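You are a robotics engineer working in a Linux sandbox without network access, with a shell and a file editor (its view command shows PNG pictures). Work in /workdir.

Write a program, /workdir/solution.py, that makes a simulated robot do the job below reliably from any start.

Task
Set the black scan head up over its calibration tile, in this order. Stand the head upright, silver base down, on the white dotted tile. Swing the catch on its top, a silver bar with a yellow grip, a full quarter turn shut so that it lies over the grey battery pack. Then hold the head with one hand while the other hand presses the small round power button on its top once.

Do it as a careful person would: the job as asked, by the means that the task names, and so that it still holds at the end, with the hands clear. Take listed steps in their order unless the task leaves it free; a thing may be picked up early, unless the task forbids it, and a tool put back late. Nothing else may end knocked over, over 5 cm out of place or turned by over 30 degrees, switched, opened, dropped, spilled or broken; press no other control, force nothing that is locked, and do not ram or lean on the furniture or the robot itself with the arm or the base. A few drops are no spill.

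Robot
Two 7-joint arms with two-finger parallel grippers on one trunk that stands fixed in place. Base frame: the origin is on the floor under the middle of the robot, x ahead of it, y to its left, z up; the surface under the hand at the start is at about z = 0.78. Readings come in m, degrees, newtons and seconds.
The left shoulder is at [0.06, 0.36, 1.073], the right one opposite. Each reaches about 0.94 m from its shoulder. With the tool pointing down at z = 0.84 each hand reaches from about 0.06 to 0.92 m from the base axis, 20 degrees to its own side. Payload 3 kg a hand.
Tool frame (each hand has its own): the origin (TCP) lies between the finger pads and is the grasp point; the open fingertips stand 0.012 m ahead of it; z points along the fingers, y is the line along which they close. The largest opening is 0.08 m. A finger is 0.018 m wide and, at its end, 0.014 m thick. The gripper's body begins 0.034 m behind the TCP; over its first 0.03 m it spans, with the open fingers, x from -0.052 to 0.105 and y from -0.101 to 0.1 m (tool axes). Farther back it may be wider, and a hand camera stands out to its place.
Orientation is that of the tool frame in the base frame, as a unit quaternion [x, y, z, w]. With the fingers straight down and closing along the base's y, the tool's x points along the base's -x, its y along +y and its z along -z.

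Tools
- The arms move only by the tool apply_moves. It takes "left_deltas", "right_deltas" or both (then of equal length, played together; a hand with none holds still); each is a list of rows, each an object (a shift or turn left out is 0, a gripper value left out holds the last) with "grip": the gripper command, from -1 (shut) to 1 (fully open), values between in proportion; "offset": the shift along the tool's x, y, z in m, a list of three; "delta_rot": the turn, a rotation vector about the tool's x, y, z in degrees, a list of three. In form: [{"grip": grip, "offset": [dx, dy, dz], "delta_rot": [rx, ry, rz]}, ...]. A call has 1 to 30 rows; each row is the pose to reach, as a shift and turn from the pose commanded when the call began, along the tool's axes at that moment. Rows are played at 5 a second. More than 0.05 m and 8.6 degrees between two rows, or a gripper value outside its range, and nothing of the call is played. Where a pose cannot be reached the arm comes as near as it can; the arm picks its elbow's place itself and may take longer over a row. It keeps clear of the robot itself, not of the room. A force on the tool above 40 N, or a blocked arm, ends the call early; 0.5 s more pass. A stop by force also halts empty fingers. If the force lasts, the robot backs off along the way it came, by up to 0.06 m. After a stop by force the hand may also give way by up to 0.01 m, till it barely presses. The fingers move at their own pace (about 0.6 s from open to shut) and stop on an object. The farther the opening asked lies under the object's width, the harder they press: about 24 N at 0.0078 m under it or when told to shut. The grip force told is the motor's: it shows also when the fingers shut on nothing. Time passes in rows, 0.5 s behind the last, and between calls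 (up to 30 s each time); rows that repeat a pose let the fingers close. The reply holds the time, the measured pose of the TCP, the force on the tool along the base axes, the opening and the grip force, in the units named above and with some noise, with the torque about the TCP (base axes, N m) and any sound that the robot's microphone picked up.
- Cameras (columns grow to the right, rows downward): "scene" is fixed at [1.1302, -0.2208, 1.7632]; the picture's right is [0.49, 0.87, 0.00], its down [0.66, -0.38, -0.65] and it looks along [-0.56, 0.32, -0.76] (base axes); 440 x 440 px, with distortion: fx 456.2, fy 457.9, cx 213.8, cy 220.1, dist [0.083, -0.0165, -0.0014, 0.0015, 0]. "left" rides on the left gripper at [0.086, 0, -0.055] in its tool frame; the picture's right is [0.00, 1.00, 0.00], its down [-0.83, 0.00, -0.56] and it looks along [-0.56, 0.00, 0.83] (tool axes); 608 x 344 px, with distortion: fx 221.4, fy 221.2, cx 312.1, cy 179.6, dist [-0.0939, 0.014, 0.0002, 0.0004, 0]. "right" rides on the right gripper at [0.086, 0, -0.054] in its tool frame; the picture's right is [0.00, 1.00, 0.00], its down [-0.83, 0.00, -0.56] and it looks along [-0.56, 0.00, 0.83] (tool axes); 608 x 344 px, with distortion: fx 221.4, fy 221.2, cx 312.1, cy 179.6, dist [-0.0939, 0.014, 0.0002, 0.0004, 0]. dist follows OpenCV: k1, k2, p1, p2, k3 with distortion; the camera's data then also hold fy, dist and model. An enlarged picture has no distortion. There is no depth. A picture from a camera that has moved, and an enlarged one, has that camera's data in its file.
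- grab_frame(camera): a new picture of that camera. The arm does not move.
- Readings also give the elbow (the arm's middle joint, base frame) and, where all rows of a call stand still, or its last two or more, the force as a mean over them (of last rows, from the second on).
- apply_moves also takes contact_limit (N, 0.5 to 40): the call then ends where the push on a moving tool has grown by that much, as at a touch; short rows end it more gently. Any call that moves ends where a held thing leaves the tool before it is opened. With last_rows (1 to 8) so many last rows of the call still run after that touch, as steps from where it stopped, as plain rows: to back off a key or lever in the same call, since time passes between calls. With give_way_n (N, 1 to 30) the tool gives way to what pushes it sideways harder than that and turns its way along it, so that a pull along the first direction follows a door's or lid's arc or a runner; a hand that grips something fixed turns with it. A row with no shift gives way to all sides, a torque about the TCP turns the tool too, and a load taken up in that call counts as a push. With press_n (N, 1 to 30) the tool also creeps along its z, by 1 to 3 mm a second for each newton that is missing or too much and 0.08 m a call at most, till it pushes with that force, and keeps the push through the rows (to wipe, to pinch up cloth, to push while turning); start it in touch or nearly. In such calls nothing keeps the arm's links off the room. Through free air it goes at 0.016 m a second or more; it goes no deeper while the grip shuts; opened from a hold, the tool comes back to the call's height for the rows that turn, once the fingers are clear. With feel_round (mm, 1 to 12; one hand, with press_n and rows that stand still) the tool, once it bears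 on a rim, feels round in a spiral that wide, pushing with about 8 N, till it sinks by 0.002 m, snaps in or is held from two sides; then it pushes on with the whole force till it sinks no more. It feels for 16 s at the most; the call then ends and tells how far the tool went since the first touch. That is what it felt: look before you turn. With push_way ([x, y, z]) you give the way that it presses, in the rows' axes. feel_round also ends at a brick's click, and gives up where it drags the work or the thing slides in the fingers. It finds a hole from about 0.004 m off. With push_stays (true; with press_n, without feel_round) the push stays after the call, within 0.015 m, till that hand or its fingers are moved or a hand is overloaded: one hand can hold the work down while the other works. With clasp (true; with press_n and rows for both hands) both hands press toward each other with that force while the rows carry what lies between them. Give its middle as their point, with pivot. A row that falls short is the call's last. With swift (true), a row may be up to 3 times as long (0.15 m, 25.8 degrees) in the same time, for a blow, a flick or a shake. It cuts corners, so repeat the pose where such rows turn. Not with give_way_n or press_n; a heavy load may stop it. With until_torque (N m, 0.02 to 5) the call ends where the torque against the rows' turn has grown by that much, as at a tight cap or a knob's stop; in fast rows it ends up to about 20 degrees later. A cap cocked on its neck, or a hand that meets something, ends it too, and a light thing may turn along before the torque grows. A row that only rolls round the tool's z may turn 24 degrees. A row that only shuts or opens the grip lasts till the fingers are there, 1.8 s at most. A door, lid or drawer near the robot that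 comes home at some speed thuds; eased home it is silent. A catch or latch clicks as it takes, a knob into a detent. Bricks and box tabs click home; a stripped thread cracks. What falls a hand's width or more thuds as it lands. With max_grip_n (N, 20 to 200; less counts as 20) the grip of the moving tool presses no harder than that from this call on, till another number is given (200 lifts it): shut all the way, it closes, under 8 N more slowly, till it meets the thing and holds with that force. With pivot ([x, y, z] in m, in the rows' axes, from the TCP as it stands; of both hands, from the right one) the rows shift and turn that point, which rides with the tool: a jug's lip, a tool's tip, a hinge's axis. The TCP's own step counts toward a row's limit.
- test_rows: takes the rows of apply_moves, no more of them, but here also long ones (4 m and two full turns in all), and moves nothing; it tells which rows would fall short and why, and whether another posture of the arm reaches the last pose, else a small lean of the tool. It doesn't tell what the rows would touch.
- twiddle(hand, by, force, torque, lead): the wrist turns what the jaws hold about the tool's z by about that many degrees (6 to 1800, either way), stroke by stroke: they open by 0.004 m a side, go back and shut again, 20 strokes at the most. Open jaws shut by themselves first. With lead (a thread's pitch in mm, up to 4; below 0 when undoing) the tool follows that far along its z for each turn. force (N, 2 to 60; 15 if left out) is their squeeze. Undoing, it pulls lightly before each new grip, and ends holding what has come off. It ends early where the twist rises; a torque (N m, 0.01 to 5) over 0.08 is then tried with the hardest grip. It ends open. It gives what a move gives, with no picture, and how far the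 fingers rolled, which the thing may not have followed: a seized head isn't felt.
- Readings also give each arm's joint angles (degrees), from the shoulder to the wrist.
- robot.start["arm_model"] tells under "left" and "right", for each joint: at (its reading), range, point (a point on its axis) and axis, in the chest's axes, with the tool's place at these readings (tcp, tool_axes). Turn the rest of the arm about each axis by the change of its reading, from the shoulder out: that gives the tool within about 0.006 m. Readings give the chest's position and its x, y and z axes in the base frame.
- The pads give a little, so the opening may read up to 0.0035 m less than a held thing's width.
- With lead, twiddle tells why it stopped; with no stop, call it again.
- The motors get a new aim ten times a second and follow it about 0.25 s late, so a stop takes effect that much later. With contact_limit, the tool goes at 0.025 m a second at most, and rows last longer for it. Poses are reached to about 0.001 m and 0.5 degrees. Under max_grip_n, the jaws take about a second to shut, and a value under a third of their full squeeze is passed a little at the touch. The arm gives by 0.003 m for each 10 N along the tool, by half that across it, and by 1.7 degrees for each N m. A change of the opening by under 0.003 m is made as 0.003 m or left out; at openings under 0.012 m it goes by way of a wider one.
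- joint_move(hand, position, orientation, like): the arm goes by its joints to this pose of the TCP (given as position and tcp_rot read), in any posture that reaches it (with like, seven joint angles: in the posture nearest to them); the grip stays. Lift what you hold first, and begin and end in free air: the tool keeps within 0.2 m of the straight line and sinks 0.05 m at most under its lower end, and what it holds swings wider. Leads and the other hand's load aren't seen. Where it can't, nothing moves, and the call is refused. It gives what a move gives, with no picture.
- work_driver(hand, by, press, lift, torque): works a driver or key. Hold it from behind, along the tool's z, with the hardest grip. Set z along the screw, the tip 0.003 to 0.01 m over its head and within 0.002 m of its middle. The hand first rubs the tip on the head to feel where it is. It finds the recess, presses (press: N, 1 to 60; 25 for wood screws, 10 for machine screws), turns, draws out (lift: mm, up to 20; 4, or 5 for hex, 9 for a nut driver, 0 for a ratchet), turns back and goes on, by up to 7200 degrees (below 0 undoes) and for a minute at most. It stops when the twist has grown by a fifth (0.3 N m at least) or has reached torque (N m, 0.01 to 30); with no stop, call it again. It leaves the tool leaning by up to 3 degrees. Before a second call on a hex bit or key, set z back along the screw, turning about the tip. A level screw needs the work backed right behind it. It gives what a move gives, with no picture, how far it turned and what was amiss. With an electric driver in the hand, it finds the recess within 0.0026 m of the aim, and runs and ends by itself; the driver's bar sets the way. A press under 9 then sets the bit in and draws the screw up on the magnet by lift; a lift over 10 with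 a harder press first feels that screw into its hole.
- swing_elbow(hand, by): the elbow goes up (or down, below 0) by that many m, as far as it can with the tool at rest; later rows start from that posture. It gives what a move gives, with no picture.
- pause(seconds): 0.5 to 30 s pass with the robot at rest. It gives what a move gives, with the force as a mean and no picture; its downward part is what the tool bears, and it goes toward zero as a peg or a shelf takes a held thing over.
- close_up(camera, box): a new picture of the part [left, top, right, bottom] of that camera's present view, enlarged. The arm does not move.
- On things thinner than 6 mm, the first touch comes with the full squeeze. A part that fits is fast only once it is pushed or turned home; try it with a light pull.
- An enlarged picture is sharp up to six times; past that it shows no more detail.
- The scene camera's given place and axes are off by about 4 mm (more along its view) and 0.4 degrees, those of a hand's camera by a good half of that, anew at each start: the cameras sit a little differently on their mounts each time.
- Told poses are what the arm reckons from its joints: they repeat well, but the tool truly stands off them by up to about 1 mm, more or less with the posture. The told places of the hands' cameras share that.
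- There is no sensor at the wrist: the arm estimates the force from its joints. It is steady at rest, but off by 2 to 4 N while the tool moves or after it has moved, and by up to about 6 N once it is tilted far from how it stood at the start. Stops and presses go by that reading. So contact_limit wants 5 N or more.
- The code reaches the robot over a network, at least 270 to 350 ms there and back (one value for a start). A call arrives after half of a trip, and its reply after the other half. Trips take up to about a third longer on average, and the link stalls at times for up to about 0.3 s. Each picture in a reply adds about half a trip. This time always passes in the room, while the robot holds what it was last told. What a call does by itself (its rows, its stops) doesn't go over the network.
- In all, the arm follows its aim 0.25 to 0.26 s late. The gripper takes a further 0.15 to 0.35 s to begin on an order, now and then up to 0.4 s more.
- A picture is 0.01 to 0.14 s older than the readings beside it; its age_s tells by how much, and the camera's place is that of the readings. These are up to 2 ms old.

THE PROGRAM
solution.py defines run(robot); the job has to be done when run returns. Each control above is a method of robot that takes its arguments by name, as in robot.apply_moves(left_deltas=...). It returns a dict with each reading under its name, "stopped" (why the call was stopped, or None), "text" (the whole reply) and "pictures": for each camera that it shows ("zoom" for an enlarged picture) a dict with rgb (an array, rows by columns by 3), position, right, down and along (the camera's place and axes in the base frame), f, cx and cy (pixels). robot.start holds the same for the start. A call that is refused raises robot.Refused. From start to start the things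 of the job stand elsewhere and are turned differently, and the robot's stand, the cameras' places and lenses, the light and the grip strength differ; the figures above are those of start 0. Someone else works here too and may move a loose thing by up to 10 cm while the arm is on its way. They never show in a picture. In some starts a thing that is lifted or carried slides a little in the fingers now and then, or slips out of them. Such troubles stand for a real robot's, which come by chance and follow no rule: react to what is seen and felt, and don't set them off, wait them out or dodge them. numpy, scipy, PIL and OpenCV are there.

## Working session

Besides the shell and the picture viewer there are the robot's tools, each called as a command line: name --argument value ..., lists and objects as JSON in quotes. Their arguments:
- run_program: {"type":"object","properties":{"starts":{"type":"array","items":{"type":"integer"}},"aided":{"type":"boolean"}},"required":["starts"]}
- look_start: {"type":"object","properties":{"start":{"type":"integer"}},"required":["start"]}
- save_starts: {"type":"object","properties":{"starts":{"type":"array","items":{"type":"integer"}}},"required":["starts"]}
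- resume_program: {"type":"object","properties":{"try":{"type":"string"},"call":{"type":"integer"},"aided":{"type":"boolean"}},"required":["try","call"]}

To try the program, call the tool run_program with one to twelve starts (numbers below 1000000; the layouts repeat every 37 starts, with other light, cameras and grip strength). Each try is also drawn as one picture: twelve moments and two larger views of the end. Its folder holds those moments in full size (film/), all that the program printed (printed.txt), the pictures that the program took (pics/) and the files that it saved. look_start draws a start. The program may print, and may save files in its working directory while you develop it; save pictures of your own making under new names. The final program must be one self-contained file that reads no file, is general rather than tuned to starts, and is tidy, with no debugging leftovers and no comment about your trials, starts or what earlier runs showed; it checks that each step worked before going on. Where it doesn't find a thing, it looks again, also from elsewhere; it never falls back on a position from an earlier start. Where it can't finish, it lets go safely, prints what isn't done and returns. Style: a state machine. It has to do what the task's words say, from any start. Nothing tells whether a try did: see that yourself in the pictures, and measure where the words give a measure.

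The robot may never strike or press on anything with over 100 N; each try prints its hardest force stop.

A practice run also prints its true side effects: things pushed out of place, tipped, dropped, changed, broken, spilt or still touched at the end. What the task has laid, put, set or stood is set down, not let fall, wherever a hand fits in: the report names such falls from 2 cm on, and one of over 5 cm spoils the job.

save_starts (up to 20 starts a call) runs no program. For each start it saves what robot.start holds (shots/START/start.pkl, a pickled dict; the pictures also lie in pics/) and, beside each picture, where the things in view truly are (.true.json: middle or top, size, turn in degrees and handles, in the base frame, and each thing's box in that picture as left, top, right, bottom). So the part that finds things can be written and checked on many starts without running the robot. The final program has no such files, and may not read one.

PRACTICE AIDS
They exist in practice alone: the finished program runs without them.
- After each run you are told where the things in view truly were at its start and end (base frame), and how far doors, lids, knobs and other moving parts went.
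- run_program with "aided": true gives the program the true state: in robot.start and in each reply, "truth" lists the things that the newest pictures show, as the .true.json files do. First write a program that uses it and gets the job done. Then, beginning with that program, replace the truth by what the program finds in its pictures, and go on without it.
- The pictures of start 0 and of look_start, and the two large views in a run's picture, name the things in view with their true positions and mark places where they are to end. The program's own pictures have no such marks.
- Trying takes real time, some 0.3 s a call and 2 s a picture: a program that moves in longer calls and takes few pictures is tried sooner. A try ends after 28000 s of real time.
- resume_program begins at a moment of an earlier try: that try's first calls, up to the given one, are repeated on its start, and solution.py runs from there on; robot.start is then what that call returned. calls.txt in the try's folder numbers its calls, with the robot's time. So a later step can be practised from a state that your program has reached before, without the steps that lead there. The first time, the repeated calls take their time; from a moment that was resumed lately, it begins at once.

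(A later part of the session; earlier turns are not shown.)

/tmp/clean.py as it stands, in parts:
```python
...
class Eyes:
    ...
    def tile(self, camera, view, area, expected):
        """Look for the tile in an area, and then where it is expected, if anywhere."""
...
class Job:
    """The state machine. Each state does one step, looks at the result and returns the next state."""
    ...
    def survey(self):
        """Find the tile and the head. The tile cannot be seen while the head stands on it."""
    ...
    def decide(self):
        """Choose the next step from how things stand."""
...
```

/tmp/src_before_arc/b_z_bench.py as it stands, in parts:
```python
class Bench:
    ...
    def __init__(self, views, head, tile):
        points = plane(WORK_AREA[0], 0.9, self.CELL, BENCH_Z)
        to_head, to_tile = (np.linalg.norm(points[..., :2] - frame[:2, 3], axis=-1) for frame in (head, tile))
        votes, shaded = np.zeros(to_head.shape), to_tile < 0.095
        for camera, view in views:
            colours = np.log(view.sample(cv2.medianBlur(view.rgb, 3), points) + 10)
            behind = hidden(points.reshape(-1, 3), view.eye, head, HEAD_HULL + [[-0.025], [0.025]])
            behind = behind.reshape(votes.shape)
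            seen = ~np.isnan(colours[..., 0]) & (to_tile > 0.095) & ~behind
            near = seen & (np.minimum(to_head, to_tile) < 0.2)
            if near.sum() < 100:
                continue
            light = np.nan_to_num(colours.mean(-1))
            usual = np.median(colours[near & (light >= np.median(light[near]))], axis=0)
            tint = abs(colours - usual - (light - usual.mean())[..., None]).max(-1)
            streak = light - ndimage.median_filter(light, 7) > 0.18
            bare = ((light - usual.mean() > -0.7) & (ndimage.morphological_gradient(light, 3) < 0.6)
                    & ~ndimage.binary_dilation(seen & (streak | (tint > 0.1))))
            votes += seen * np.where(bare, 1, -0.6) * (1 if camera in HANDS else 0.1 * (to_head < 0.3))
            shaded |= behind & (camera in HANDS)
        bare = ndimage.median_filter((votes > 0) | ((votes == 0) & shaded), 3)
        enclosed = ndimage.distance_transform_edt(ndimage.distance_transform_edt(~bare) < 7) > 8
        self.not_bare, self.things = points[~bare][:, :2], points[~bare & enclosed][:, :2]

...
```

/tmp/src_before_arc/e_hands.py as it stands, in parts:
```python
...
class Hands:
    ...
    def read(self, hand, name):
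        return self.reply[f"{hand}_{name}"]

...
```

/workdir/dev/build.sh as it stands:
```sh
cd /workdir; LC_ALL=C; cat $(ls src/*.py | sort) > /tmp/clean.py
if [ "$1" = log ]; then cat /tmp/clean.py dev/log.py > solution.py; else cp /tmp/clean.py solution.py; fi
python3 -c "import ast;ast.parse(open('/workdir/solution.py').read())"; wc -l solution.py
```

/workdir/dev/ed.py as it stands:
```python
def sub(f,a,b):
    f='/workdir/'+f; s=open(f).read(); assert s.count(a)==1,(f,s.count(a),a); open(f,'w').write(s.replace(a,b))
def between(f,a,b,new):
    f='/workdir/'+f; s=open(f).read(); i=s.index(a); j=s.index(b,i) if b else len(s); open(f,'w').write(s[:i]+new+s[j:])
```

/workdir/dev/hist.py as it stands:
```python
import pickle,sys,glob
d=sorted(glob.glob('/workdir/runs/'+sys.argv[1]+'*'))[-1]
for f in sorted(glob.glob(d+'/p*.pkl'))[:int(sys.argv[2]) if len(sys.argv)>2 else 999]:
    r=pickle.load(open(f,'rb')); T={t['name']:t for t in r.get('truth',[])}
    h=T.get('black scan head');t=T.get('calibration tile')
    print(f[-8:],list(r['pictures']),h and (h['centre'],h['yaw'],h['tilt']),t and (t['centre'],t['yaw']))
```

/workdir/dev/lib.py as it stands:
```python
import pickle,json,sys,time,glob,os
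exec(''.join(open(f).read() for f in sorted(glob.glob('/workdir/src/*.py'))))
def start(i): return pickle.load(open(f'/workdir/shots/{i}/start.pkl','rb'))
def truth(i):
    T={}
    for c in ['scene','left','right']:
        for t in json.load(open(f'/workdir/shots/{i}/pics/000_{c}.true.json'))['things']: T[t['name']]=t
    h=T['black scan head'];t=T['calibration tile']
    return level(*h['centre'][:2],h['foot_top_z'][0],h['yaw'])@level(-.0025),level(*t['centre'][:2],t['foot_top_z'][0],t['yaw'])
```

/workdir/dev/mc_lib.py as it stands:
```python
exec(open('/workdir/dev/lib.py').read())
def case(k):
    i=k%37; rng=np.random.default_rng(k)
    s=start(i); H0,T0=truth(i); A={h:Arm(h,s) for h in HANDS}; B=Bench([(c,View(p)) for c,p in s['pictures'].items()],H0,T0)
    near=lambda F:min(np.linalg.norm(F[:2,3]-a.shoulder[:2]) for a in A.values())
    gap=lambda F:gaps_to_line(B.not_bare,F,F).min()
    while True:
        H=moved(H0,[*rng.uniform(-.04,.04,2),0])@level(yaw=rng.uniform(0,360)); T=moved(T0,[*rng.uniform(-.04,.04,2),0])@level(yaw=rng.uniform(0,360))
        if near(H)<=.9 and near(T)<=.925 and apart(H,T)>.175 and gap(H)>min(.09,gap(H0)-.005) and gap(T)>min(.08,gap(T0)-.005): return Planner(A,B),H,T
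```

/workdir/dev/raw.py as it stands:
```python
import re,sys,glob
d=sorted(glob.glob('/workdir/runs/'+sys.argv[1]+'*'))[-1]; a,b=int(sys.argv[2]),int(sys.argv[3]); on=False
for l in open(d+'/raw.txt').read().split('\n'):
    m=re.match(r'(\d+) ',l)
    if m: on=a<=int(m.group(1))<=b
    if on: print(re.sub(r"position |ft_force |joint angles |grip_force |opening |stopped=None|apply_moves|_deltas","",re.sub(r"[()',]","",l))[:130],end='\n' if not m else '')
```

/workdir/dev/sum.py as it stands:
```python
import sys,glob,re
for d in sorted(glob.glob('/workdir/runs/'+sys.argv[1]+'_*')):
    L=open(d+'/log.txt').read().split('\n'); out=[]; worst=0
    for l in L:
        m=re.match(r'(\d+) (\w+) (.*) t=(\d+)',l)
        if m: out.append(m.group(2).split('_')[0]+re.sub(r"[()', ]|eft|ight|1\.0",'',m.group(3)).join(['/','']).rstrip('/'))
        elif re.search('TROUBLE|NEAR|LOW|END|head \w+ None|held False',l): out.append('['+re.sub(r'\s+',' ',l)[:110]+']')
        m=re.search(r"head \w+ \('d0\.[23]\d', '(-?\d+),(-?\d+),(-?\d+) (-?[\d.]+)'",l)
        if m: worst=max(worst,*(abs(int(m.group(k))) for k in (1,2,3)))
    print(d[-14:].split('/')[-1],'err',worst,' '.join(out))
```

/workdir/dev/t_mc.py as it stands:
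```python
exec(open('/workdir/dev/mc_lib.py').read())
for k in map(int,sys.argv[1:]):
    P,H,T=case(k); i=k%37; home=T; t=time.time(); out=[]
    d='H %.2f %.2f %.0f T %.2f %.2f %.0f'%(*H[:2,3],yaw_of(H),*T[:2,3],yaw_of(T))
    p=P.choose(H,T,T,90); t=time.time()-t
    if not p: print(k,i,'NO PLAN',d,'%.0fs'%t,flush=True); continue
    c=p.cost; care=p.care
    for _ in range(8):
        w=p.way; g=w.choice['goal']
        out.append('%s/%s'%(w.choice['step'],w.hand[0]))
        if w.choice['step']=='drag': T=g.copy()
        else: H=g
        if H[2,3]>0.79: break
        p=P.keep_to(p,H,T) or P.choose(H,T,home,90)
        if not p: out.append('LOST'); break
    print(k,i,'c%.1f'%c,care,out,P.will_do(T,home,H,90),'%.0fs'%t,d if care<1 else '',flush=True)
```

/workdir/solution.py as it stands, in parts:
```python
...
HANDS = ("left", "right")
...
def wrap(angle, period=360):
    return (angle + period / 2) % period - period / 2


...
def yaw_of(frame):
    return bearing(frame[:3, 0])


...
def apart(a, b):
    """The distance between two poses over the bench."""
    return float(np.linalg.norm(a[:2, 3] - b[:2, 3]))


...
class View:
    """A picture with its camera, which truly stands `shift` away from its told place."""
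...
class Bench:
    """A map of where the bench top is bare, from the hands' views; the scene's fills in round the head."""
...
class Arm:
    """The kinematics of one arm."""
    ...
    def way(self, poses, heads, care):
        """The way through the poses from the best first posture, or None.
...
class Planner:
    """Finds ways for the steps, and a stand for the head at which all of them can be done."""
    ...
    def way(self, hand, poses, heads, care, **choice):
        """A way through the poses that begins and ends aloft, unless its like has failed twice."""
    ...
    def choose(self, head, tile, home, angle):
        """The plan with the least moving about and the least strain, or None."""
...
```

```bash
cd /workdir; python3 - <<'E'
exec(open('dev/ed.py').read())
sub('src/b_z_bench.py','''        enclosed = nd''','''        blots = ndimage.label(~bare)[0]
        shadow_specks = (np.bincount(blots.ravel())[blots] <= 12) & (to_head < 0.17)
        bare |= shadow_specks
        enclosed = nd''')
E
grep -v " 1.0 .*True [0-9]*s" /tmp/mc1.txt | cut -d' ' -f1 | sort -n > /tmp/hard.txt; cat /tmp/hard.txt | OMP_NUM_THREADS=1 OPENBLAS_NUM_THREADS=1 timeout 570 xargs -P 2 -n 3 python3 dev/t_mc.py > /tmp/mc2.txt; sort -n -k2 /tmp/mc2.txt | tr -d "[]',"
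```

```text
187 2 c9.4 1.0 slide/r drag/l carry/r True 7s 
2 2 c7.8 1.0 drag/l carry/l True 3s 
114 3 c9.7 1.0 slide/l drag/l carry/l True 3s 
225 3 c8.7 1.0 carry/l drag/l carry/l True 3s 
373 3 c10.2 1.0 carry/l drag/l carry/l True 3s 
77 3 c9.8 1.0 slide/l drag/l carry/l True 4s 
116 5 c7.4 0.25 carry/l drag/l carry/r True 61s H 0.63 0.12 -162 T 0.94 0.08 -160
190 5 c8.3 1.0 slide/l drag/l carry/r True 4s 
338 5 c7.3 0.25 carry/l drag/l carry/l True 53s H 0.67 0.15 -102 T 0.95 0.12 -165
42 5 c7.6 0.6 carry/l drag/l carry/l True 26s H 0.67 0.14 131 T 0.93 0.08 110
5 5 c7.0 0.6 carry/l drag/l carry/r True 34s H 0.67 0.14 -89 T 0.92 0.06 -86
523 5 c7.3 0.25 carry/l drag/l carry/l True 52s H 0.61 0.16 -151 T 0.95 0.11 -150
349 16 c8.6 1.0 drag/l carry/r True 3s 
168 20 c7.2 0.6 carry/l drag/r carry/r True 25s H 0.59 -0.07 68 T 0.92 -0.06 -148
20 20 c7.3 0.6 carry/r drag/r carry/r True 18s H 0.61 -0.07 75 T 0.93 -0.09 -51
316 20 c7.6 1.0 slide/l drag/r carry/l True 7s 
390 20 c7.0 0.6 carry/r drag/r carry/r True 22s H 0.64 -0.03 -65 T 0.93 -0.11 164
501 20 c7.4 0.6 carry/r drag/r carry/r True 22s H 0.64 -0.09 -38 T 0.93 -0.07 -115
132 21 c6.1 1.0 drag/l carry/l True 5s 
169 21 c6.9 1.0 carry/r drag/r carry/r True 5s 
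280 21 c5.6 1.0 drag/l carry/l True 4s 
317 21 c7.1 0.6 carry/r drag/r carry/l True 30s H 0.56 -0.04 -65 T 0.91 -0.02 51
354 21 c5.6 0.25 drag/l carry/l True 55s H 0.54 -0.04 11 T 0.92 0.04 85
58 21 c7.2 0.25 carry/r drag/l carry/r True 52s H 0.51 -0.04 131 T 0.92 0.02 33
207 22 NO PLAN H 0.89 -0.09 -93 T 0.66 0.09 179 129s
392 22 NO PLAN H 0.88 -0.09 -82 T 0.63 0.07 42 134s
96 22 NO PLAN H 0.87 -0.05 -84 T 0.63 0.09 73 125s
134 23 c7.0 1.0 carry/r drag/l carry/l True 4s 
23 23 c5.4 1.0 slide/l drag/l carry/r True 3s 
319 23 c5.9 1.0 carry/r drag/l carry/l True 4s 
356 23 c5.6 1.0 carry/l drag/l carry/l True 4s 
393 23 c5.3 1.0 carry/r drag/l carry/r True 3s 
430 23 c6.7 1.0 slide/l drag/r carry/r True 7s 
504 23 c6.9 1.0 carry/l drag/l carry/r True 3s 
60 23 c7.1 1.0 slide/l drag/l carry/l True 2s 
97 23 c7.1 1.0 carry/r drag/r carry/r True 4s 
322 26 c8.7 1.0 carry/r drag/l carry/r True 2s 
214 29 c5.6 1.0 drag/l carry/l True 2s 
288 29 c5.6 1.0 drag/l carry/l True 2s 
141 30 c9.2 1.0 slide/r drag/l carry/r True 3s 
178 30 c7.9 1.0 drag/l carry/r True 2s 
30 30 c9.3 1.0 slide/l drag/l carry/r True 5s 
142 31 c10.2 1.0 carry/r drag/l carry/l True 6s 
253 31 c8.6 1.0 drag/l carry/l True 5s 
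475 31 c8.7 1.0 drag/l carry/l True 5s 
143 32 c6.1 1.0 drag/l carry/l True 2s 
217 32 c6.0 0.6 drag/l carry/l True 16s H 0.55 -0.00 -148 T 0.95 0.17 113
328 32 c5.8 1.0 drag/l carry/l True 1s 
439 32 c5.7 1.0 drag/l carry/l True 1s 
550 32 c6.1 1.0 drag/l carry/r True 2s 
69 32 c5.2 0.25 drag/l carry/l True 27s H 0.53 -0.02 -100 T 0.96 0.18 81
```

```bash
cd /workdir; cat > dev/force_turn.py <<'E'

_spots=Planner.spots
def _forced(self,tile,home):
    for cost,spots in _spots(self,tile,home):
        if cost>=4 and not (cost<4.3 and abs(wrap(yaw_of(spots[0])-yaw_of(home)))<25): yield cost,[s for s in spots if abs(wrap(yaw_of(s)-yaw_of(home)))>40]
        elif cost==0 and apart(tile,home)>.05: yield cost,spots
Planner.spots=_forced
E
cat > dev/t_force.py <<'E'
exec(open('/workdir/dev/lib.py').read()); exec(open('/workdir/dev/force_turn.py').read())
for i in map(int,sys.argv[1:]):
    s=start(i); H,T=truth(i); P=Planner({h:Arm(h,s) for h in HANDS},Bench([(c,View(p)) for c,p in s['pictures'].items()],H,T))
    p=P.choose(H,T,T,90); print(i,p and (p.care,p.way.choice['step'],round(apart(p.tile,T),2),round(wrap(yaw_of(p.tile)-yaw_of(T)))),flush=True)
E
echo 0 6 12 16 29 30 33 36 3 31 26 2| OMP_NUM_THREADS=1 timeout 400 xargs -P 2 -n 3 python3 dev/t_force.py; sh dev/build.sh log; cat dev/force_turn.py >> solution.py
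```

```text
16 (1.0, 'drag', 0.15, 44)
29 (1.0, 'drag', 0.21, 44)
0 (1.0, 'drag', 0.27, -44)
30 None
6 (1.0, 'carry', 0.33, 44)
12 (1.0, 'drag', 0.15, 44)
33 (1.0, 'carry', 0.15, 44)
31 (0.6, 'drag', 0.18, -44)
26 None
36 (1.0, 'drag', 0.12, 44)
2 None
3 None
1713 solution.py
```

run_program --starts '[74,53,66,49,73,68]' --aided true

```text
start 74: the program ran to its end; ended at 192 s after 102 calls; force stops 0; side effects: none; picture: runs/030_start74/film.png
truly, at the start (base frame, m): black scan head middle [0.546, -0.068, 0.868], turned 75.0 degrees; calibration tile middle [0.876, 0.257, 0.788], turned 77.0 degrees; pack catch lever middle [0.558, -0.07, 0.964], turned to 90.0 degrees (shut 0.0, open 90.0); scan head power button middle [0.54, -0.016, 0.923], slid to -0.0 (shut 0.0, open 0.002); battery pack middle [0.536, -0.104, 0.939], turned 75.0 degrees
truly, at the end (base frame, m): black scan head middle [0.883, 0.254, 0.884], turned -38.0 degrees; calibration tile middle [0.879, 0.254, 0.788], turned 52.0 degrees; pack catch lever middle [0.875, 0.261, 0.98], turned to 0.0 degrees (shut 0.0, open 90.0); scan head power button middle [0.933, 0.239, 0.939], slid to -0.0 (shut 0.0, open 0.002); battery pack middle [0.853, 0.278, 0.955], turned -38.0 degrees
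truly, parts that move: pack catch lever turns from 0 (shut) to 90 (open) degrees: 90 at the start, -0 to 90 on the way, 0 at the end; scan head power button slides from 0 (shut) to 2 (open) mm: -0 at the start, -0 to 1.5 on the way, -0 at the end
Done: the head stands on the tile
Done: the catch is shut
Done: the power button was pressed
Done: the tile is in its place

start 53: the program ran to its end; ended at 169 s after 94 calls; force stops 0; side effects: none; picture: runs/030_start53/film.png
truly, at the start (base frame, m): black scan head middle [0.461, -0.078, 0.868], turned 65.0 degrees; calibration tile middle [0.881, 0.273, 0.788], turned -37.0 degrees; pack catch lever middle [0.473, -0.082, 0.964], turned to 90.0 degrees (shut 0.0, open 90.0); scan head power button middle [0.464, -0.026, 0.923], slid to -0.0 (shut 0.0, open 0.002); battery pack middle [0.445, -0.113, 0.939], turned 65.0 degrees
truly, at the end (base frame, m): black scan head middle [0.888, 0.27, 0.884], turned -103.0 degrees; calibration tile middle [0.886, 0.272, 0.788], turned -13.0 degrees; pack catch lever middle [0.89, 0.28, 0.98], turned to 0.0 degrees (shut 0.0, open 90.0); scan head power button middle [0.896, 0.218, 0.939], slid to -0.0 (shut 0.0, open 0.002); battery pack middle [0.896, 0.307, 0.955], turned -103.0 degrees
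truly, parts that move: pack catch lever turns from 0 (shut) to 90 (open) degrees: 90 at the start, -0 to 90 on the way, 0 at the end; scan head power button slides from 0 (shut) to 2 (open) mm: -0 at the start, -0 to 1.5 on the way, -0 at the end
Done: the head stands on the tile
Done: the catch is shut
Done: the power button was pressed
Done: the tile is in its place

start 66: the program ran to its end; ended at 180 s after 100 calls; force stops 0; side effects: none; picture: runs/030_start66/film.png
truly, at the start (base frame, m): black scan head middle [0.383, -0.115, 0.868], turned -142.0 degrees; calibration tile middle [0.921, 0.211, 0.788], turned 47.0 degrees; pack catch lever middle [0.374, -0.106, 0.964], turned to 90.0 degrees (shut 0.0, open 90.0); scan head power button middle [0.357, -0.16, 0.923], slid to -0.0 (shut 0.0, open 0.002); battery pack middle [0.413, -0.092, 0.939], turned -142.0 degrees; near clamp arm middle [0.94, -0.533, 1.13], turned to -0.3 degrees (shut 0.0, open 55.0)
truly, at the end (base frame, m): black scan head middle [0.912, 0.23, 0.884], turned -66.0 degrees; calibration tile middle [0.917, 0.228, 0.788], turned 23.0 degrees; pack catch lever middle [0.908, 0.24, 0.98], turned to 0.0 degrees (shut 0.0, open 90.0); scan head power button middle [0.949, 0.193, 0.939], slid to -0.0 (shut 0.0, open 0.002); battery pack middle [0.897, 0.264, 0.955], turned -66.0 degrees
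truly, parts that move: pack catch lever turns from 0 (shut) to 90 (open) degrees: 90 at the start, -0 to 90 on the way, 0 at the end; scan head power button slides from 0 (shut) to 2 (open) mm: -0 at the start, -0 to 1.5 on the way, -0 at the end; near clamp arm turns from 0 (shut) to 55 (open) degrees: -0.3 at the start, -0.3 to -0.3 on the way, -0.3 at the end; parts scale tare button slides from 0 (shut) to 2 (open) mm: -0 at the start, -0 to -0 on the way, -0 at the end; reset button slides from 0 (shut) to 4 (open) mm: -0 at the start, -0 to -0 on the way, -0 at the end; hatch down button slides from 0 (shut) to 4 (open) mm: -0 at the start, -0 to -0 on the way, -0 at the end
Done: the head stands on the tile
Done: the catch is shut
Done: the power button was pressed
Done: the tile is in its place

start 49: the program ran to its end; ended at 209 s after 126 calls; force stops 2, the hardest at 40 N; side effects: none; picture: runs/030_start49/film.png
truly, at the start (base frame, m): black scan head middle [0.502, 0.016, 0.868], turned 150.0 degrees; calibration tile middle [0.823, 0.168, 0.788], turned -165.0 degrees; pack catch lever middle [0.506, 0.027, 0.964], turned to 90.0 degrees (shut 0.0, open 90.0); scan head power button middle [0.45, 0.023, 0.923], slid to -0.0 (shut 0.0, open 0.002); battery pack middle [0.535, -0.003, 0.939], turned 150.0 degrees
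truly, at the end (base frame, m): black scan head middle [0.81, 0.15, 0.884], turned -139.0 degrees; calibration tile middle [0.812, 0.151, 0.788], turned -140.0 degrees; pack catch lever middle [0.818, 0.157, 0.98], turned to 0.0 degrees (shut 0.0, open 90.0); scan head power button middle [0.786, 0.104, 0.939], slid to -0.0 (shut 0.0, open 0.002); battery pack middle [0.838, 0.175, 0.955], turned -139.0 degrees
truly, parts that move: pack catch lever turns from 0 (shut) to 90 (open) degrees: 90 at the start, -0 to 90 on the way, 0 at the end; scan head power button slides from 0 (shut) to 2 (open) mm: -0 at the start, -0 to 1.5 on the way, -0 at the end
drag_tile: the left hand was stopped: stopped in row 15 (left hand): the force on the tool passed its limit at 40 N (the readings are from after the stop); the commanded pose is now the measured one
carry_head: the right hand was stopped: stopped in row 8 (right hand): the force on the tool passed its limit at 40 N (the readings are from after the stop); the commanded pose is now the measured one
Done: the head stands on the tile
Done: the catch is shut
Done: the power button was pressed
Done: the tile is in its place

start 73: the program ran to its end; ended at 180 s after 99 calls; force stops 0; side effects: none; picture: runs/030_start73/film.png
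truly, at the start (base frame, m): black scan head middle [0.6, 0.034, 0.868], turned 18.0 degrees; calibration tile middle [0.848, -0.112, 0.788], turned -152.0 degrees; pack catch lever middle [0.605, 0.022, 0.964], turned to 90.0 degrees (shut 0.0, open 90.0); scan head power button middle [0.64, 0.067, 0.923], slid to -0.0 (shut 0.0, open 0.002); battery pack middle [0.564, 0.022, 0.939], turned 18.0 degrees
truly, at the end (base frame, m): black scan head middle [0.843, -0.121, 0.884], turned 52.0 degrees; calibration tile middle [0.844, -0.122, 0.788], turned -128.0 degrees; pack catch lever middle [0.837, -0.129, 0.98], turned to 0.0 degrees (shut 0.0, open 90.0); scan head power button middle [0.859, -0.071, 0.939], slid to -0.0 (shut 0.0, open 0.002); battery pack middle [0.82, -0.15, 0.955], turned 52.0 degrees
truly, parts that move: pack catch lever turns from 0 (shut) to 90 (open) degrees: 90 at the start, -0 to 90 on the way, 0 at the end; scan head power button slides from 0 (shut) to 2 (open) mm: -0 at the start, -0 to 1.4 on the way, -0 at the end; emergency stop button slides from 0 (shut) to 8 (open) mm: 0 at the start, 0 to 0 on the way, 0 at the end
Done: the head stands on the tile
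Done: the catch is shut
Done: the power button was pressed
Done: the tile is in its place

start 68: the program ran to its end; ended at 174 s after 95 calls; force stops 0; side effects: none; picture: runs/030_start68/film.png
truly, at the start (base frame, m): black scan head middle [0.435, 0.24, 0.868], turned -47.0 degrees; calibration tile middle [0.691, 0.525, 0.788], turned 170.0 degrees; pack catch lever middle [0.427, 0.231, 0.964], turned to 90.0 degrees (shut 0.0, open 90.0); scan head power button middle [0.482, 0.218, 0.923], slid to -0.0 (shut 0.0, open 0.002); battery pack middle [0.409, 0.268, 0.939], turned -47.0 degrees
truly, at the end (base frame, m): black scan head middle [0.694, 0.524, 0.884], turned -33.0 degrees; calibration tile middle [0.693, 0.527, 0.788], turned 145.0 degrees; pack catch lever middle [0.685, 0.53, 0.98], turned to 0.0 degrees (shut 0.0, open 90.0); scan head power button middle [0.745, 0.514, 0.939], slid to -0.0 (shut 0.0, open 0.002); battery pack middle [0.662, 0.545, 0.955], turned -33.0 degrees
truly, parts that move: pack catch lever turns from 0 (shut) to 90 (open) degrees: 90 at the start, -0 to 90 on the way, 0 at the end; scan head power button slides from 0 (shut) to 2 (open) mm: -0 at the start, -0 to 1.5 on the way, -0 at the end; emergency stop button slides from 0 (shut) to 8 (open) mm: 0 at the start, 0 to 0 on the way, 0 at the end; reset button slides from 0 (shut) to 4 (open) mm: -0 at the start, -0 to -0 on the way, -0 at the end
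Done: the head stands on the tile
Done: the catch is shut
Done: the power button was pressed
Done: the tile is in its place
```

```bash
cd /workdir; python3 dev/sum.py 030 2>/dev/null; for s in 74 53 66 49 73 68; do echo $s $(python3 dev/hist.py 030_start$s | sed 's/^.*\] (\[[^)]*)//' | grep -v "None\|pkl" | uniq | tr -d '\n'); done
```

```text
030_start49 err 3 survey drag/l [13 TROUBLE the left hand was stopped: stopped in row 15 (left hand): the force on the tool passed its limit at] recover survey carry/r [36 TROUBLE the right hand was stopped: stopped in row 8 (right hand): the force on the tool passed its limit a] recover survey carry/l shut press push survey recover [126 END head-tile -0,-1,16 1.0 tile-home 14,12,-0 24.5 real 477]
030_start53 err 3 survey drag/l carry/l shut press push survey recover [94 END head-tile 2,1,16 -90.0 tile-home 2,1,-0 24.0 real 376]
030_start66 err 3 survey drag/l carry/l shut press push survey recover [100 END head-tile -4,6,16 -89.0 tile-home 12,13,-0 -24.4 real 401]
030_start68 err 2 survey drag/l0.6 carry/l0.6 shut press push survey recover [95 END head-tile -0,2,16 -178.0 tile-home -2,-2,-0 -24.6 real 353]
030_start73 err 2 survey drag/r carry/l shut press push survey recover [99 END head-tile 2,-1,16 -180.0 tile-home 7,7,-0 23.8 real 355]
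030_start74 err 2 survey drag/l carry/r shut press push survey recover [102 END head-tile 2,-1,16 -90.0 tile-home -4,-5,-0 -25.1 real 420]
74 ([0.876, 0.257, 0.788], 77.0) ([0.656, 0.109, 0.788], 36.0) ([0.879, 0.254, 0.788], 52.0)
53 ([0.881, 0.273, 0.788], -37.0) ([0.737, 0.254, 0.788], 7.0) ([0.736, 0.254, 0.788], 7.0) ([0.737, 0.254, 0.788], 7.0) ([0.737, 0.254, 0.788], 6.0) ([0.886, 0.272, 0.788], -13.0)
66 ([0.921, 0.211, 0.788], 47.0) ([0.726, 0.204, 0.788], 10.0) ([0.726, 0.203, 0.788], 10.0) ([0.917, 0.228, 0.788], 23.0)
49 ([0.823, 0.168, 0.788], -165.0) ([0.653, 0.269, 0.788], -131.0) ([0.653, 0.268, 0.788], -131.0) ([0.812, 0.151, 0.788], -140.0)
73 ([0.848, -0.112, 0.788], -152.0) ([0.736, -0.079, 0.788], -113.0) ([0.844, -0.122, 0.788], -128.0)
68 ([0.691, 0.525, 0.788], 170.0) ([0.551, 0.419, 0.788], 129.0) ([0.693, 0.527, 0.788], 145.0)
```

```bash
cd /workdir; python3 dev/raw.py 030_start49 4 17; python3 dev/raw.py 030_start49 24 45; sed -n 1,40p runs/030_start49/log.txt | cut -c1-120; ls runs/030_start49/film; python3 dev/hist.py 030_start49 | uniq -f2 | head
```

```text
4 joint_move {hand: right}     [[0.4203 -0.3605 1.2936] [0.5 2.0 -1.5] 0.0799 0.0 [-4.6 -40.1 -2.6 126.2 13.9 84.4 -59.2]]
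5 joint_move {hand: left}     [[0.7027 0.1824 1.1605] [-0.3 -0.6 1.0] 0.0799 0.0 [14.1 6.7 5.1 104.8 -26.7 47.9 -125.8]]
7  {left: 5}     [[0.7994 0.1559 1.0147] [1.1 -1.1 0.6] 0.052 0.0 [14.9 31.7 3.3 89.3 -32.2 39.0 -119.9]]
10  {left: 8}     [[0.8238 0.1658 0.8409] [-0.2 -1.2 0.2] 0.052 0.1 [17.0 51.0 -2.6 82.7 -36.5 26.2 -113.0]]
11  {left: 10 contact_limit: 7} stopped=stopped in row 10 left hand: the force on the tool changed by as much as was asked; the co    [[0.8235 0.1655 0.8107] [-0.4 -1.8 0.5] 0.052 0.0 [17.5 54.5 -3.4 81.0 -37.3 24.5 -111.4]]
12  {left: 4 press_n: 15}     [[0.8239 0.1651 0.8102] [-5.5 0.1 13.8] 0.0527 2.0 [17.9 54.8 -3.8 80.5 -37.6 25.1 -111.1]]
13  {left: 16 press_n: 15} stopped=stopped in row 15 left hand: the force on the tool passed its limit at 40 N the readings are fr    [[0.7265 0.2268 0.8103] [1.1 -2.4 -0.6] 0.052 0.7 [27.9 42.4 -14.5 101.3 -35.0 33.4 -77.9]]
14 joint_move {hand: right}     [[0.3608 -0.4695 1.3729] [-0.1 0.5 -1.6] 0.0799 0.0 [-10.9 -34.1 -5.2 105.7 -3.0 108.1 4.0]]
15  {left: 2}     [[0.7264 0.2267 0.8105] [0.1 -2.2 -0.4] 0.0799 0.0 [28.0 42.3 -14.6 101.5 -35.1 33.2 -77.7]]
16  {left: 5}     [[0.6929 0.1786 0.8461] [0.3 -1.9 -0.6] 0.0799 0.1 [32.8 35.8 -13.6 106.1 -35.7 37.6 -74.1]]
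17  {left: 11}     [[0.6921 0.1784 1.016] [0.0 0.0 -0.8] 0.0799 0.0 [31.8 19.6 -10.8 104.3 -31.6 53.8 -84.4]]
24 joint_move {hand: left}     [[0.4196 0.3597 1.2933] [0.1 -1.0 -1.3] 0.0799 0.0 [2.6 -33.2 -1.7 117.9 -0.9 95.1 -20.7]]
25 joint_move {hand: right}     [[0.4435 0.0473 1.1604] [1.5 1.0 -3.4] 0.0799 0.1 [-14.5 -7.7 67.2 112.5 -24.6 68.1 -89.1]]
27  {right: 4}     [[0.4427 0.0482 1.0132] [1.2 -0.3 -2.4] 0.0799 0.1 [-9.0 12.6 66.2 122.2 -49.1 61.2 -66.2]]
29  {right: 3}     [[0.4716 0.0331 0.9518] [0.6 1.7 -0.9] 0.0799 0.1 [-5.8 22.3 59.6 122.4 -60.9 59.2 -60.1]]
31  {right: 1}     [[0.474 0.0319 0.9482] [2.0 0.9 -2.7] 0.0799 0.0 [-5.6 22.8 59.1 122.3 -61.4 59.0 -59.9]]
32  {right: 2 contact_limit: 8}     [[0.4936 0.0203 0.9092] [1.2 0.2 -2.1] 0.0799 0.0 [-3.4 27.8 53.9 121.6 -67.6 57.1 -57.2]]
33  {right: 2}     [[0.4937 0.0201 0.9093] [1.5 0.5 -2.2] 0.074 27.2 [-3.4 27.8 53.9 121.6 -67.6 57.1 -57.2]]
34  {right: 3}     [[0.4934 0.0201 0.9367] [1.2 -0.2 -20.4] 0.074 26.7 [-5.7 24.1 56.5 121.9 -63.1 57.2 -60.7]]
36  {right: 8} stopped=stopped in row 8 right hand: the force on the tool passed its limit at 40 N the readings are from after the    [[0.5362 0.0887 0.9447] [0.6 1.4 -1.1] 0.0778 0.2 [-2.5 34.6 55.9 111.2 -73.3 53.1 -79.3]]
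37 joint_move {hand: left}     [[0.3604 0.4693 1.3733] [0.1 -0.8 0.1] 0.0799 0.1 [-10.7 -34.2 -5.2 105.7 -3.0 108.1 3.9]]
38  {right: 2}     [[0.536 0.0892 0.9445] [-2.0 2.6 1.5] 0.0778 0.1 [-2.3 34.6 55.7 111.2 -73.5 53.2 -79.1]]
39  {right: 1 contact_limit: 7}     [[0.5081 0.1001 0.9437] [1.9 0.4 -3.4] 0.0778 0.1 [-0.8 33.1 56.5 113.2 -72.7 53.9 -76.4]]
40  {right: 2 contact_limit: 7}     [[0.4774 0.1035 1.003] [0.9 0.1 -1.6] 0.0778 0.1 [-5.2 24.5 63.5 115.9 -63.3 55.3 -80.3]]
41  {right: 1}     [[0.4774 0.1036 1.0135] [2.0 0.2 -2.3] 0.0778 0.1 [-6.9 24.2 65.6 115.5 -62.6 56.3 -81.2]]
42  {right: 4}     [[0.4753 0.1007 1.1591] [1.4 1.4 -2.4] 0.0778 0.1 [-21.6 11.3 80.8 107.5 -43.3 63.6 -98.1]]
0 survey  t=0 real 0
1   tile left ('d0.71', '-2,2,0 0.4')
2   tile right ('d0.73', '-2,3,-0 0.1')
3   head left ('d0.60', '-1,1,0 0.6', 'tilt 0', 90.0, True) (0, 90.0)
3 drag_tile ('left', 1.0) t=0 real 11
9   tile left ('d0.33', '2,1,0 0.5')
13   TROUBLE the left hand was stopped: stopped in row 15 (left hand): the force on the tool passed its limit at 40 N (t
13 recover  t=27 real 60
18 survey  t=38 real 81
22   tile left ('d0.47', '3,1,0 0.5')
23   tile right ('d1.03', '0,5,-0 0.3')
23 carry_head ('right', 1.0) t=38 real 92
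28   head right ('d0.33', '1,0,0 0.4', 'tilt 0', 90.0, True) (0, 90.0)
30   head right ('d0.27', '1,1,0 0.5', 'tilt 0', 90.0, True) (0, 90.0)
35   held True [ 11.1  -0.  128.9] tilt 1.2 ('0,1,3 -0.5', 1) 26.7
36   TROUBLE the right hand was stopped: stopped in row 8 (right hand): the force on the tool passed its limit at 40 N (
36 recover  t=62 real 137
42 survey  t=73 real 164
46   tile left ('d0.77', '-1,4,0 0.5')
47   tile right ('d0.52', '-1,2,0 0.3')
49   head left ('d0.78', '-2,2,0 -0.0', 'tilt 0', 90.0, True) (0, 89.0)
49 carry_head ('left', 1.0) t=73 real 178
54   head left ('d0.33', '1,0,0 0.4', 'tilt 0', 90.0, True) (0, 89.0)
56   head left ('d0.27', '1,0,0 0.4', 'tilt 0', 90.0, True) (0, 89.0)
61   held True [  9.8  -1.4 129.2] tilt 2.5 ('1,1,5 0.8', 2) 27.2
63   tile left ('d0.30', '2,-0,-0 0.8')
64   held True [  9.7  -0.4 128.7] tilt 2.9 ('2,1,5 0.5', 3) 26.9
66   held True [1.010e+01 1.000e-01 1.292e+02] tilt 2.9 ('2,0,4 0.0', 3) 26.3
70   held True [  9.9   0.2 129.3] tilt 2.2 ('1,-0,4 0.5', 2) 26.6
75   head left ('d0.33', '2,1,0 0.7', 'tilt 0', 90.0, True) (0, 89.6)
76 shut_catch  t=120 real 295
80   head left ('d0.36', '2,2,0 0.6', 'tilt 0', 88.0, True) (0, 89.6)
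87   head left ('d0.36', '3,1,0 -0.1', 'tilt 0', 0.0, True) (0, -0.0)
88 press_button  t=142 real 345
92   head left ('d0.34', '2,1,0 -0.0', 'tilt 0', 0.0, True) (0, -0.0)
94   head left ('d0.27', '2,1,0 -0.0', 'tilt 0', 2.0, True) (0, -0.0)
108   head left ('d0.34', '1,1,0 0.1', 'tilt 0', 0.0, False) (0, -0.0)
109 push_tile  t=180 real 423
116 survey  t=203 real 459
121   tile left None
00_0s.png
01_22s.png
02_33s.png
03_44s.png
04_62s.png
05_80s.png
06_93s.png
07_111s.png
08_136s.png
09_167s.png
10_188s.png
11_209s.png
p001.pkl ['zoom'] ([0.502, 0.016, 0.868], 150.0, 0) ([0.823, 0.168, 0.788], -165.0)
p019.pkl ['left'] ([0.502, 0.016, 0.868], 150.0, 0) ([0.653, 0.269, 0.788], -131.0)
p035.pkl ['right'] ([0.501, 0.017, 0.895], 151.0, 1) ([0.653, 0.269, 0.788], -131.0)
p043.pkl ['left'] ([0.527, 0.083, 0.868], 176.0, 0) ([0.653, 0.269, 0.788], -131.0)
p061.pkl ['left'] ([0.525, 0.084, 0.895], 176.0, 2) ([0.653, 0.269, 0.788], -131.0)
p063.pkl ['left'] ([0.549, 0.112, 0.897], -176.0, 3) ([0.653, 0.269, 0.788], -131.0)
p066.pkl ['left'] ([0.654, 0.273, 0.897], -128.0, 3) ([0.653, 0.269, 0.788], -131.0)
p070.pkl ['left'] ([0.654, 0.271, 0.886], -128.0, 2) ([0.653, 0.269, 0.788], -131.0)
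p075.pkl ['left'] ([0.65, 0.268, 0.884], -128.0, 0) ([0.653, 0.269, 0.788], -131.0)
p087.pkl ['left'] ([0.65, 0.267, 0.884], -129.0, 0) ([0.653, 0.268, 0.788], -131.0)
```

View /workdir/runs/030_start49/film.png

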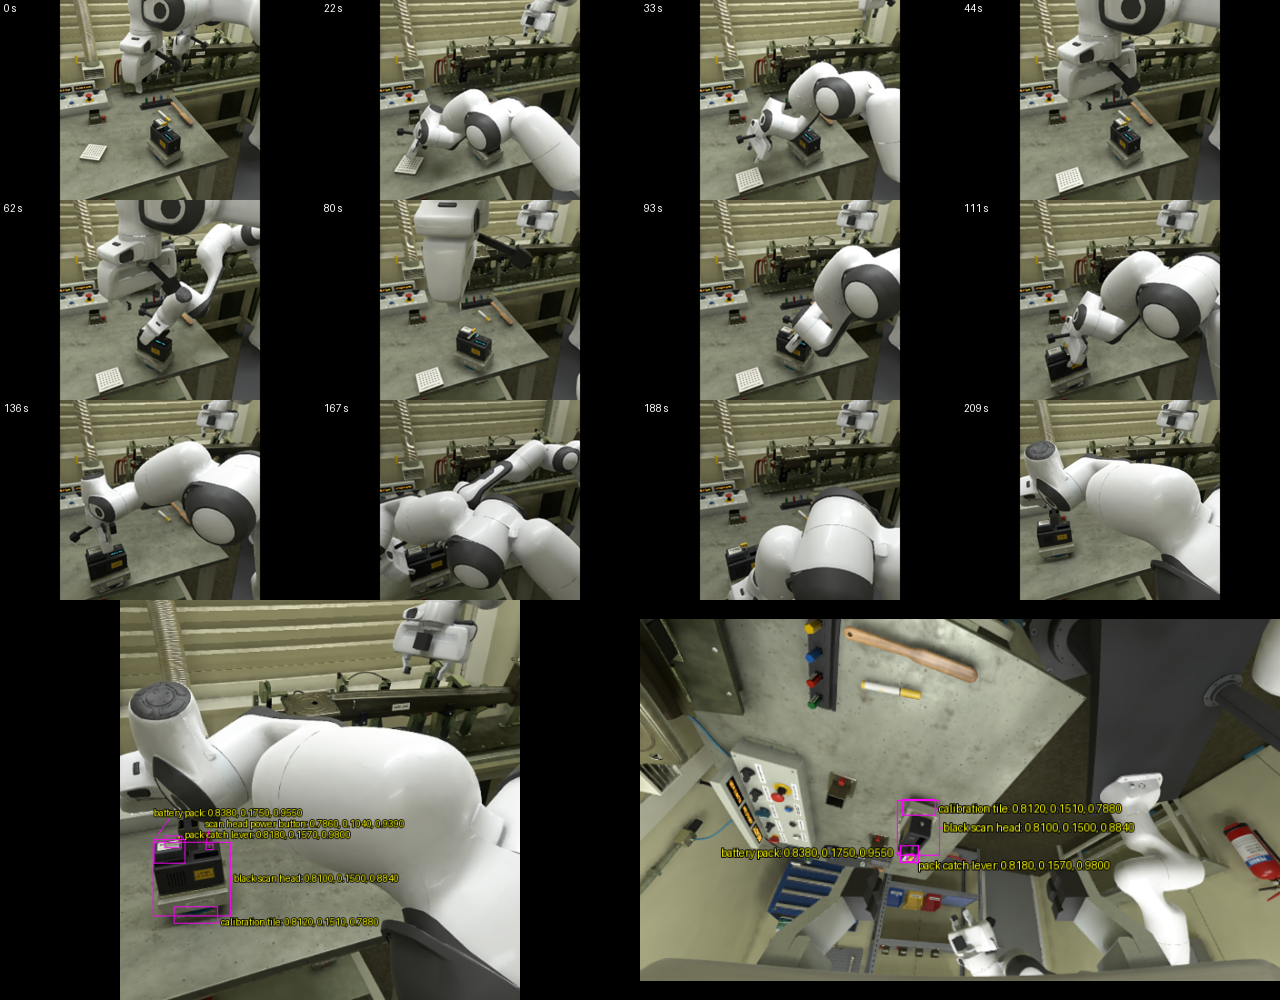

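```bash
cd /workdir; sed -n 10,15p runs/030_start49/calls.txt | cut -c1-300; sh dev/build.sh; cat > dev/ex22.py <<'E'

def run(robot):
    J=Job(robot); J.survey(); s=J.decide(); print(s.__name__,J.plan.tile[:3,3],yaw_of(J.plan.tile))
    try: s()
    except Trouble as e: print(e)
    print(J.tile[:3,3],J.home[:3,3])
E
cat /tmp/clean.py dev/force_turn.py dev/ex22.py > solution.py
```

```text
10 18.9 s apply_moves
11 21.8 s apply_moves
12 23.4 s apply_moves
13 27.0 s apply_moves
14 29.5 s joint_move
15 31.1 s apply_moves
1657 solution.py
```

run_program --starts '[49,86,123]' --aided true

```text
start 49: the program ran to its end; ended at 31 s after 18 calls; force stops 0; side effects: calibration tile was pushed out of place; picture: runs/031_start49/film.png
truly, at the start (base frame, m): black scan head middle [0.502, 0.016, 0.868], turned 150.0 degrees; calibration tile middle [0.823, 0.168, 0.788], turned -165.0 degrees; pack catch lever middle [0.506, 0.027, 0.964], turned to 90.0 degrees (shut 0.0, open 90.0); scan head power button middle [0.45, 0.023, 0.923], slid to -0.0 (shut 0.0, open 0.002); battery pack middle [0.535, -0.003, 0.939], turned 150.0 degrees
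truly, at the end (base frame, m): black scan head middle [0.502, 0.016, 0.868], turned 150.0 degrees; calibration tile middle [0.732, 0.19, 0.788], turned -123.0 degrees; pack catch lever middle [0.506, 0.027, 0.964], turned to 90.0 degrees (shut 0.0, open 90.0); scan head power button middle [0.45, 0.023, 0.923], slid to -0.0 (shut 0.0, open 0.002); battery pack middle [0.535, -0.003, 0.939], turned 150.0 degrees
truly, parts that move: pack catch lever turns from 0 (shut) to 90 (open) degrees: 90 at the start, 90 to 90 on the way, 90 at the end; scan head power button slides from 0 (shut) to 2 (open) mm: -0 at the start, -0 to -0 on the way, -0 at the end
drag_tile [0.696679   0.24258182 0.78000001] -120.62702092226748
[0.73225228 0.18803844 0.78000003] [0.82198721 0.16626059 0.78000002]

start 86: the program ran to its end; ended at 32 s after 18 calls; force stops 0; side effects: calibration tile was pushed out of place; picture: runs/031_start86/film.png
truly, at the start (base frame, m): black scan head middle [0.502, 0.016, 0.868], turned 150.0 degrees; calibration tile middle [0.823, 0.168, 0.788], turned -165.0 degrees; pack catch lever middle [0.506, 0.027, 0.964], turned to 90.0 degrees (shut 0.0, open 90.0); scan head power button middle [0.45, 0.023, 0.923], slid to -0.0 (shut 0.0, open 0.002); battery pack middle [0.535, -0.003, 0.939], turned 150.0 degrees
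truly, at the end (base frame, m): black scan head middle [0.502, 0.016, 0.868], turned 150.0 degrees; calibration tile middle [0.7, 0.24, 0.788], turned -123.0 degrees; pack catch lever middle [0.506, 0.027, 0.964], turned to 90.0 degrees (shut 0.0, open 90.0); scan head power button middle [0.45, 0.023, 0.923], slid to -0.0 (shut 0.0, open 0.002); battery pack middle [0.535, -0.003, 0.939], turned 150.0 degrees
truly, parts that move: pack catch lever turns from 0 (shut) to 90 (open) degrees: 90 at the start, 90 to 90 on the way, 90 at the end; scan head power button slides from 0 (shut) to 2 (open) mm: -0 at the start, -0 to -0 on the way, -0 at the end
drag_tile [0.69746396 0.24449343 0.78000001] -120.94417456416141
[0.70025166 0.2398184  0.78000003] [0.8225082  0.16766721 0.78000003]

start 123: the program ran to its end; ended at 33 s after 18 calls; force stops 0; side effects: calibration tile was pushed out of place; picture: runs/031_start123/film.png
truly, at the start (base frame, m): black scan head middle [0.502, 0.016, 0.868], turned 150.0 degrees; calibration tile middle [0.823, 0.168, 0.788], turned -165.0 degrees; pack catch lever middle [0.506, 0.027, 0.964], turned to 90.0 degrees (shut 0.0, open 90.0); scan head power button middle [0.45, 0.023, 0.923], slid to -0.0 (shut 0.0, open 0.002); battery pack middle [0.535, -0.003, 0.939], turned 150.0 degrees
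truly, at the end (base frame, m): black scan head middle [0.502, 0.016, 0.868], turned 150.0 degrees; calibration tile middle [0.694, 0.244, 0.788], turned -123.0 degrees; pack catch lever middle [0.506, 0.027, 0.964], turned to 90.0 degrees (shut 0.0, open 90.0); scan head power button middle [0.45, 0.023, 0.923], slid to -0.0 (shut 0.0, open 0.002); battery pack middle [0.535, -0.003, 0.939], turned 150.0 degrees
truly, parts that move: pack catch lever turns from 0 (shut) to 90 (open) degrees: 90 at the start, 90 to 90 on the way, 90 at the end; scan head power button slides from 0 (shut) to 2 (open) mm: -0 at the start, -0 to -0 on the way, -0 at the end
drag_tile [0.69364514 0.24462986 0.78      ] -120.59872095611185
[0.69432346 0.24325424 0.78000003] [0.82315331 0.16724587 0.78000002]
```

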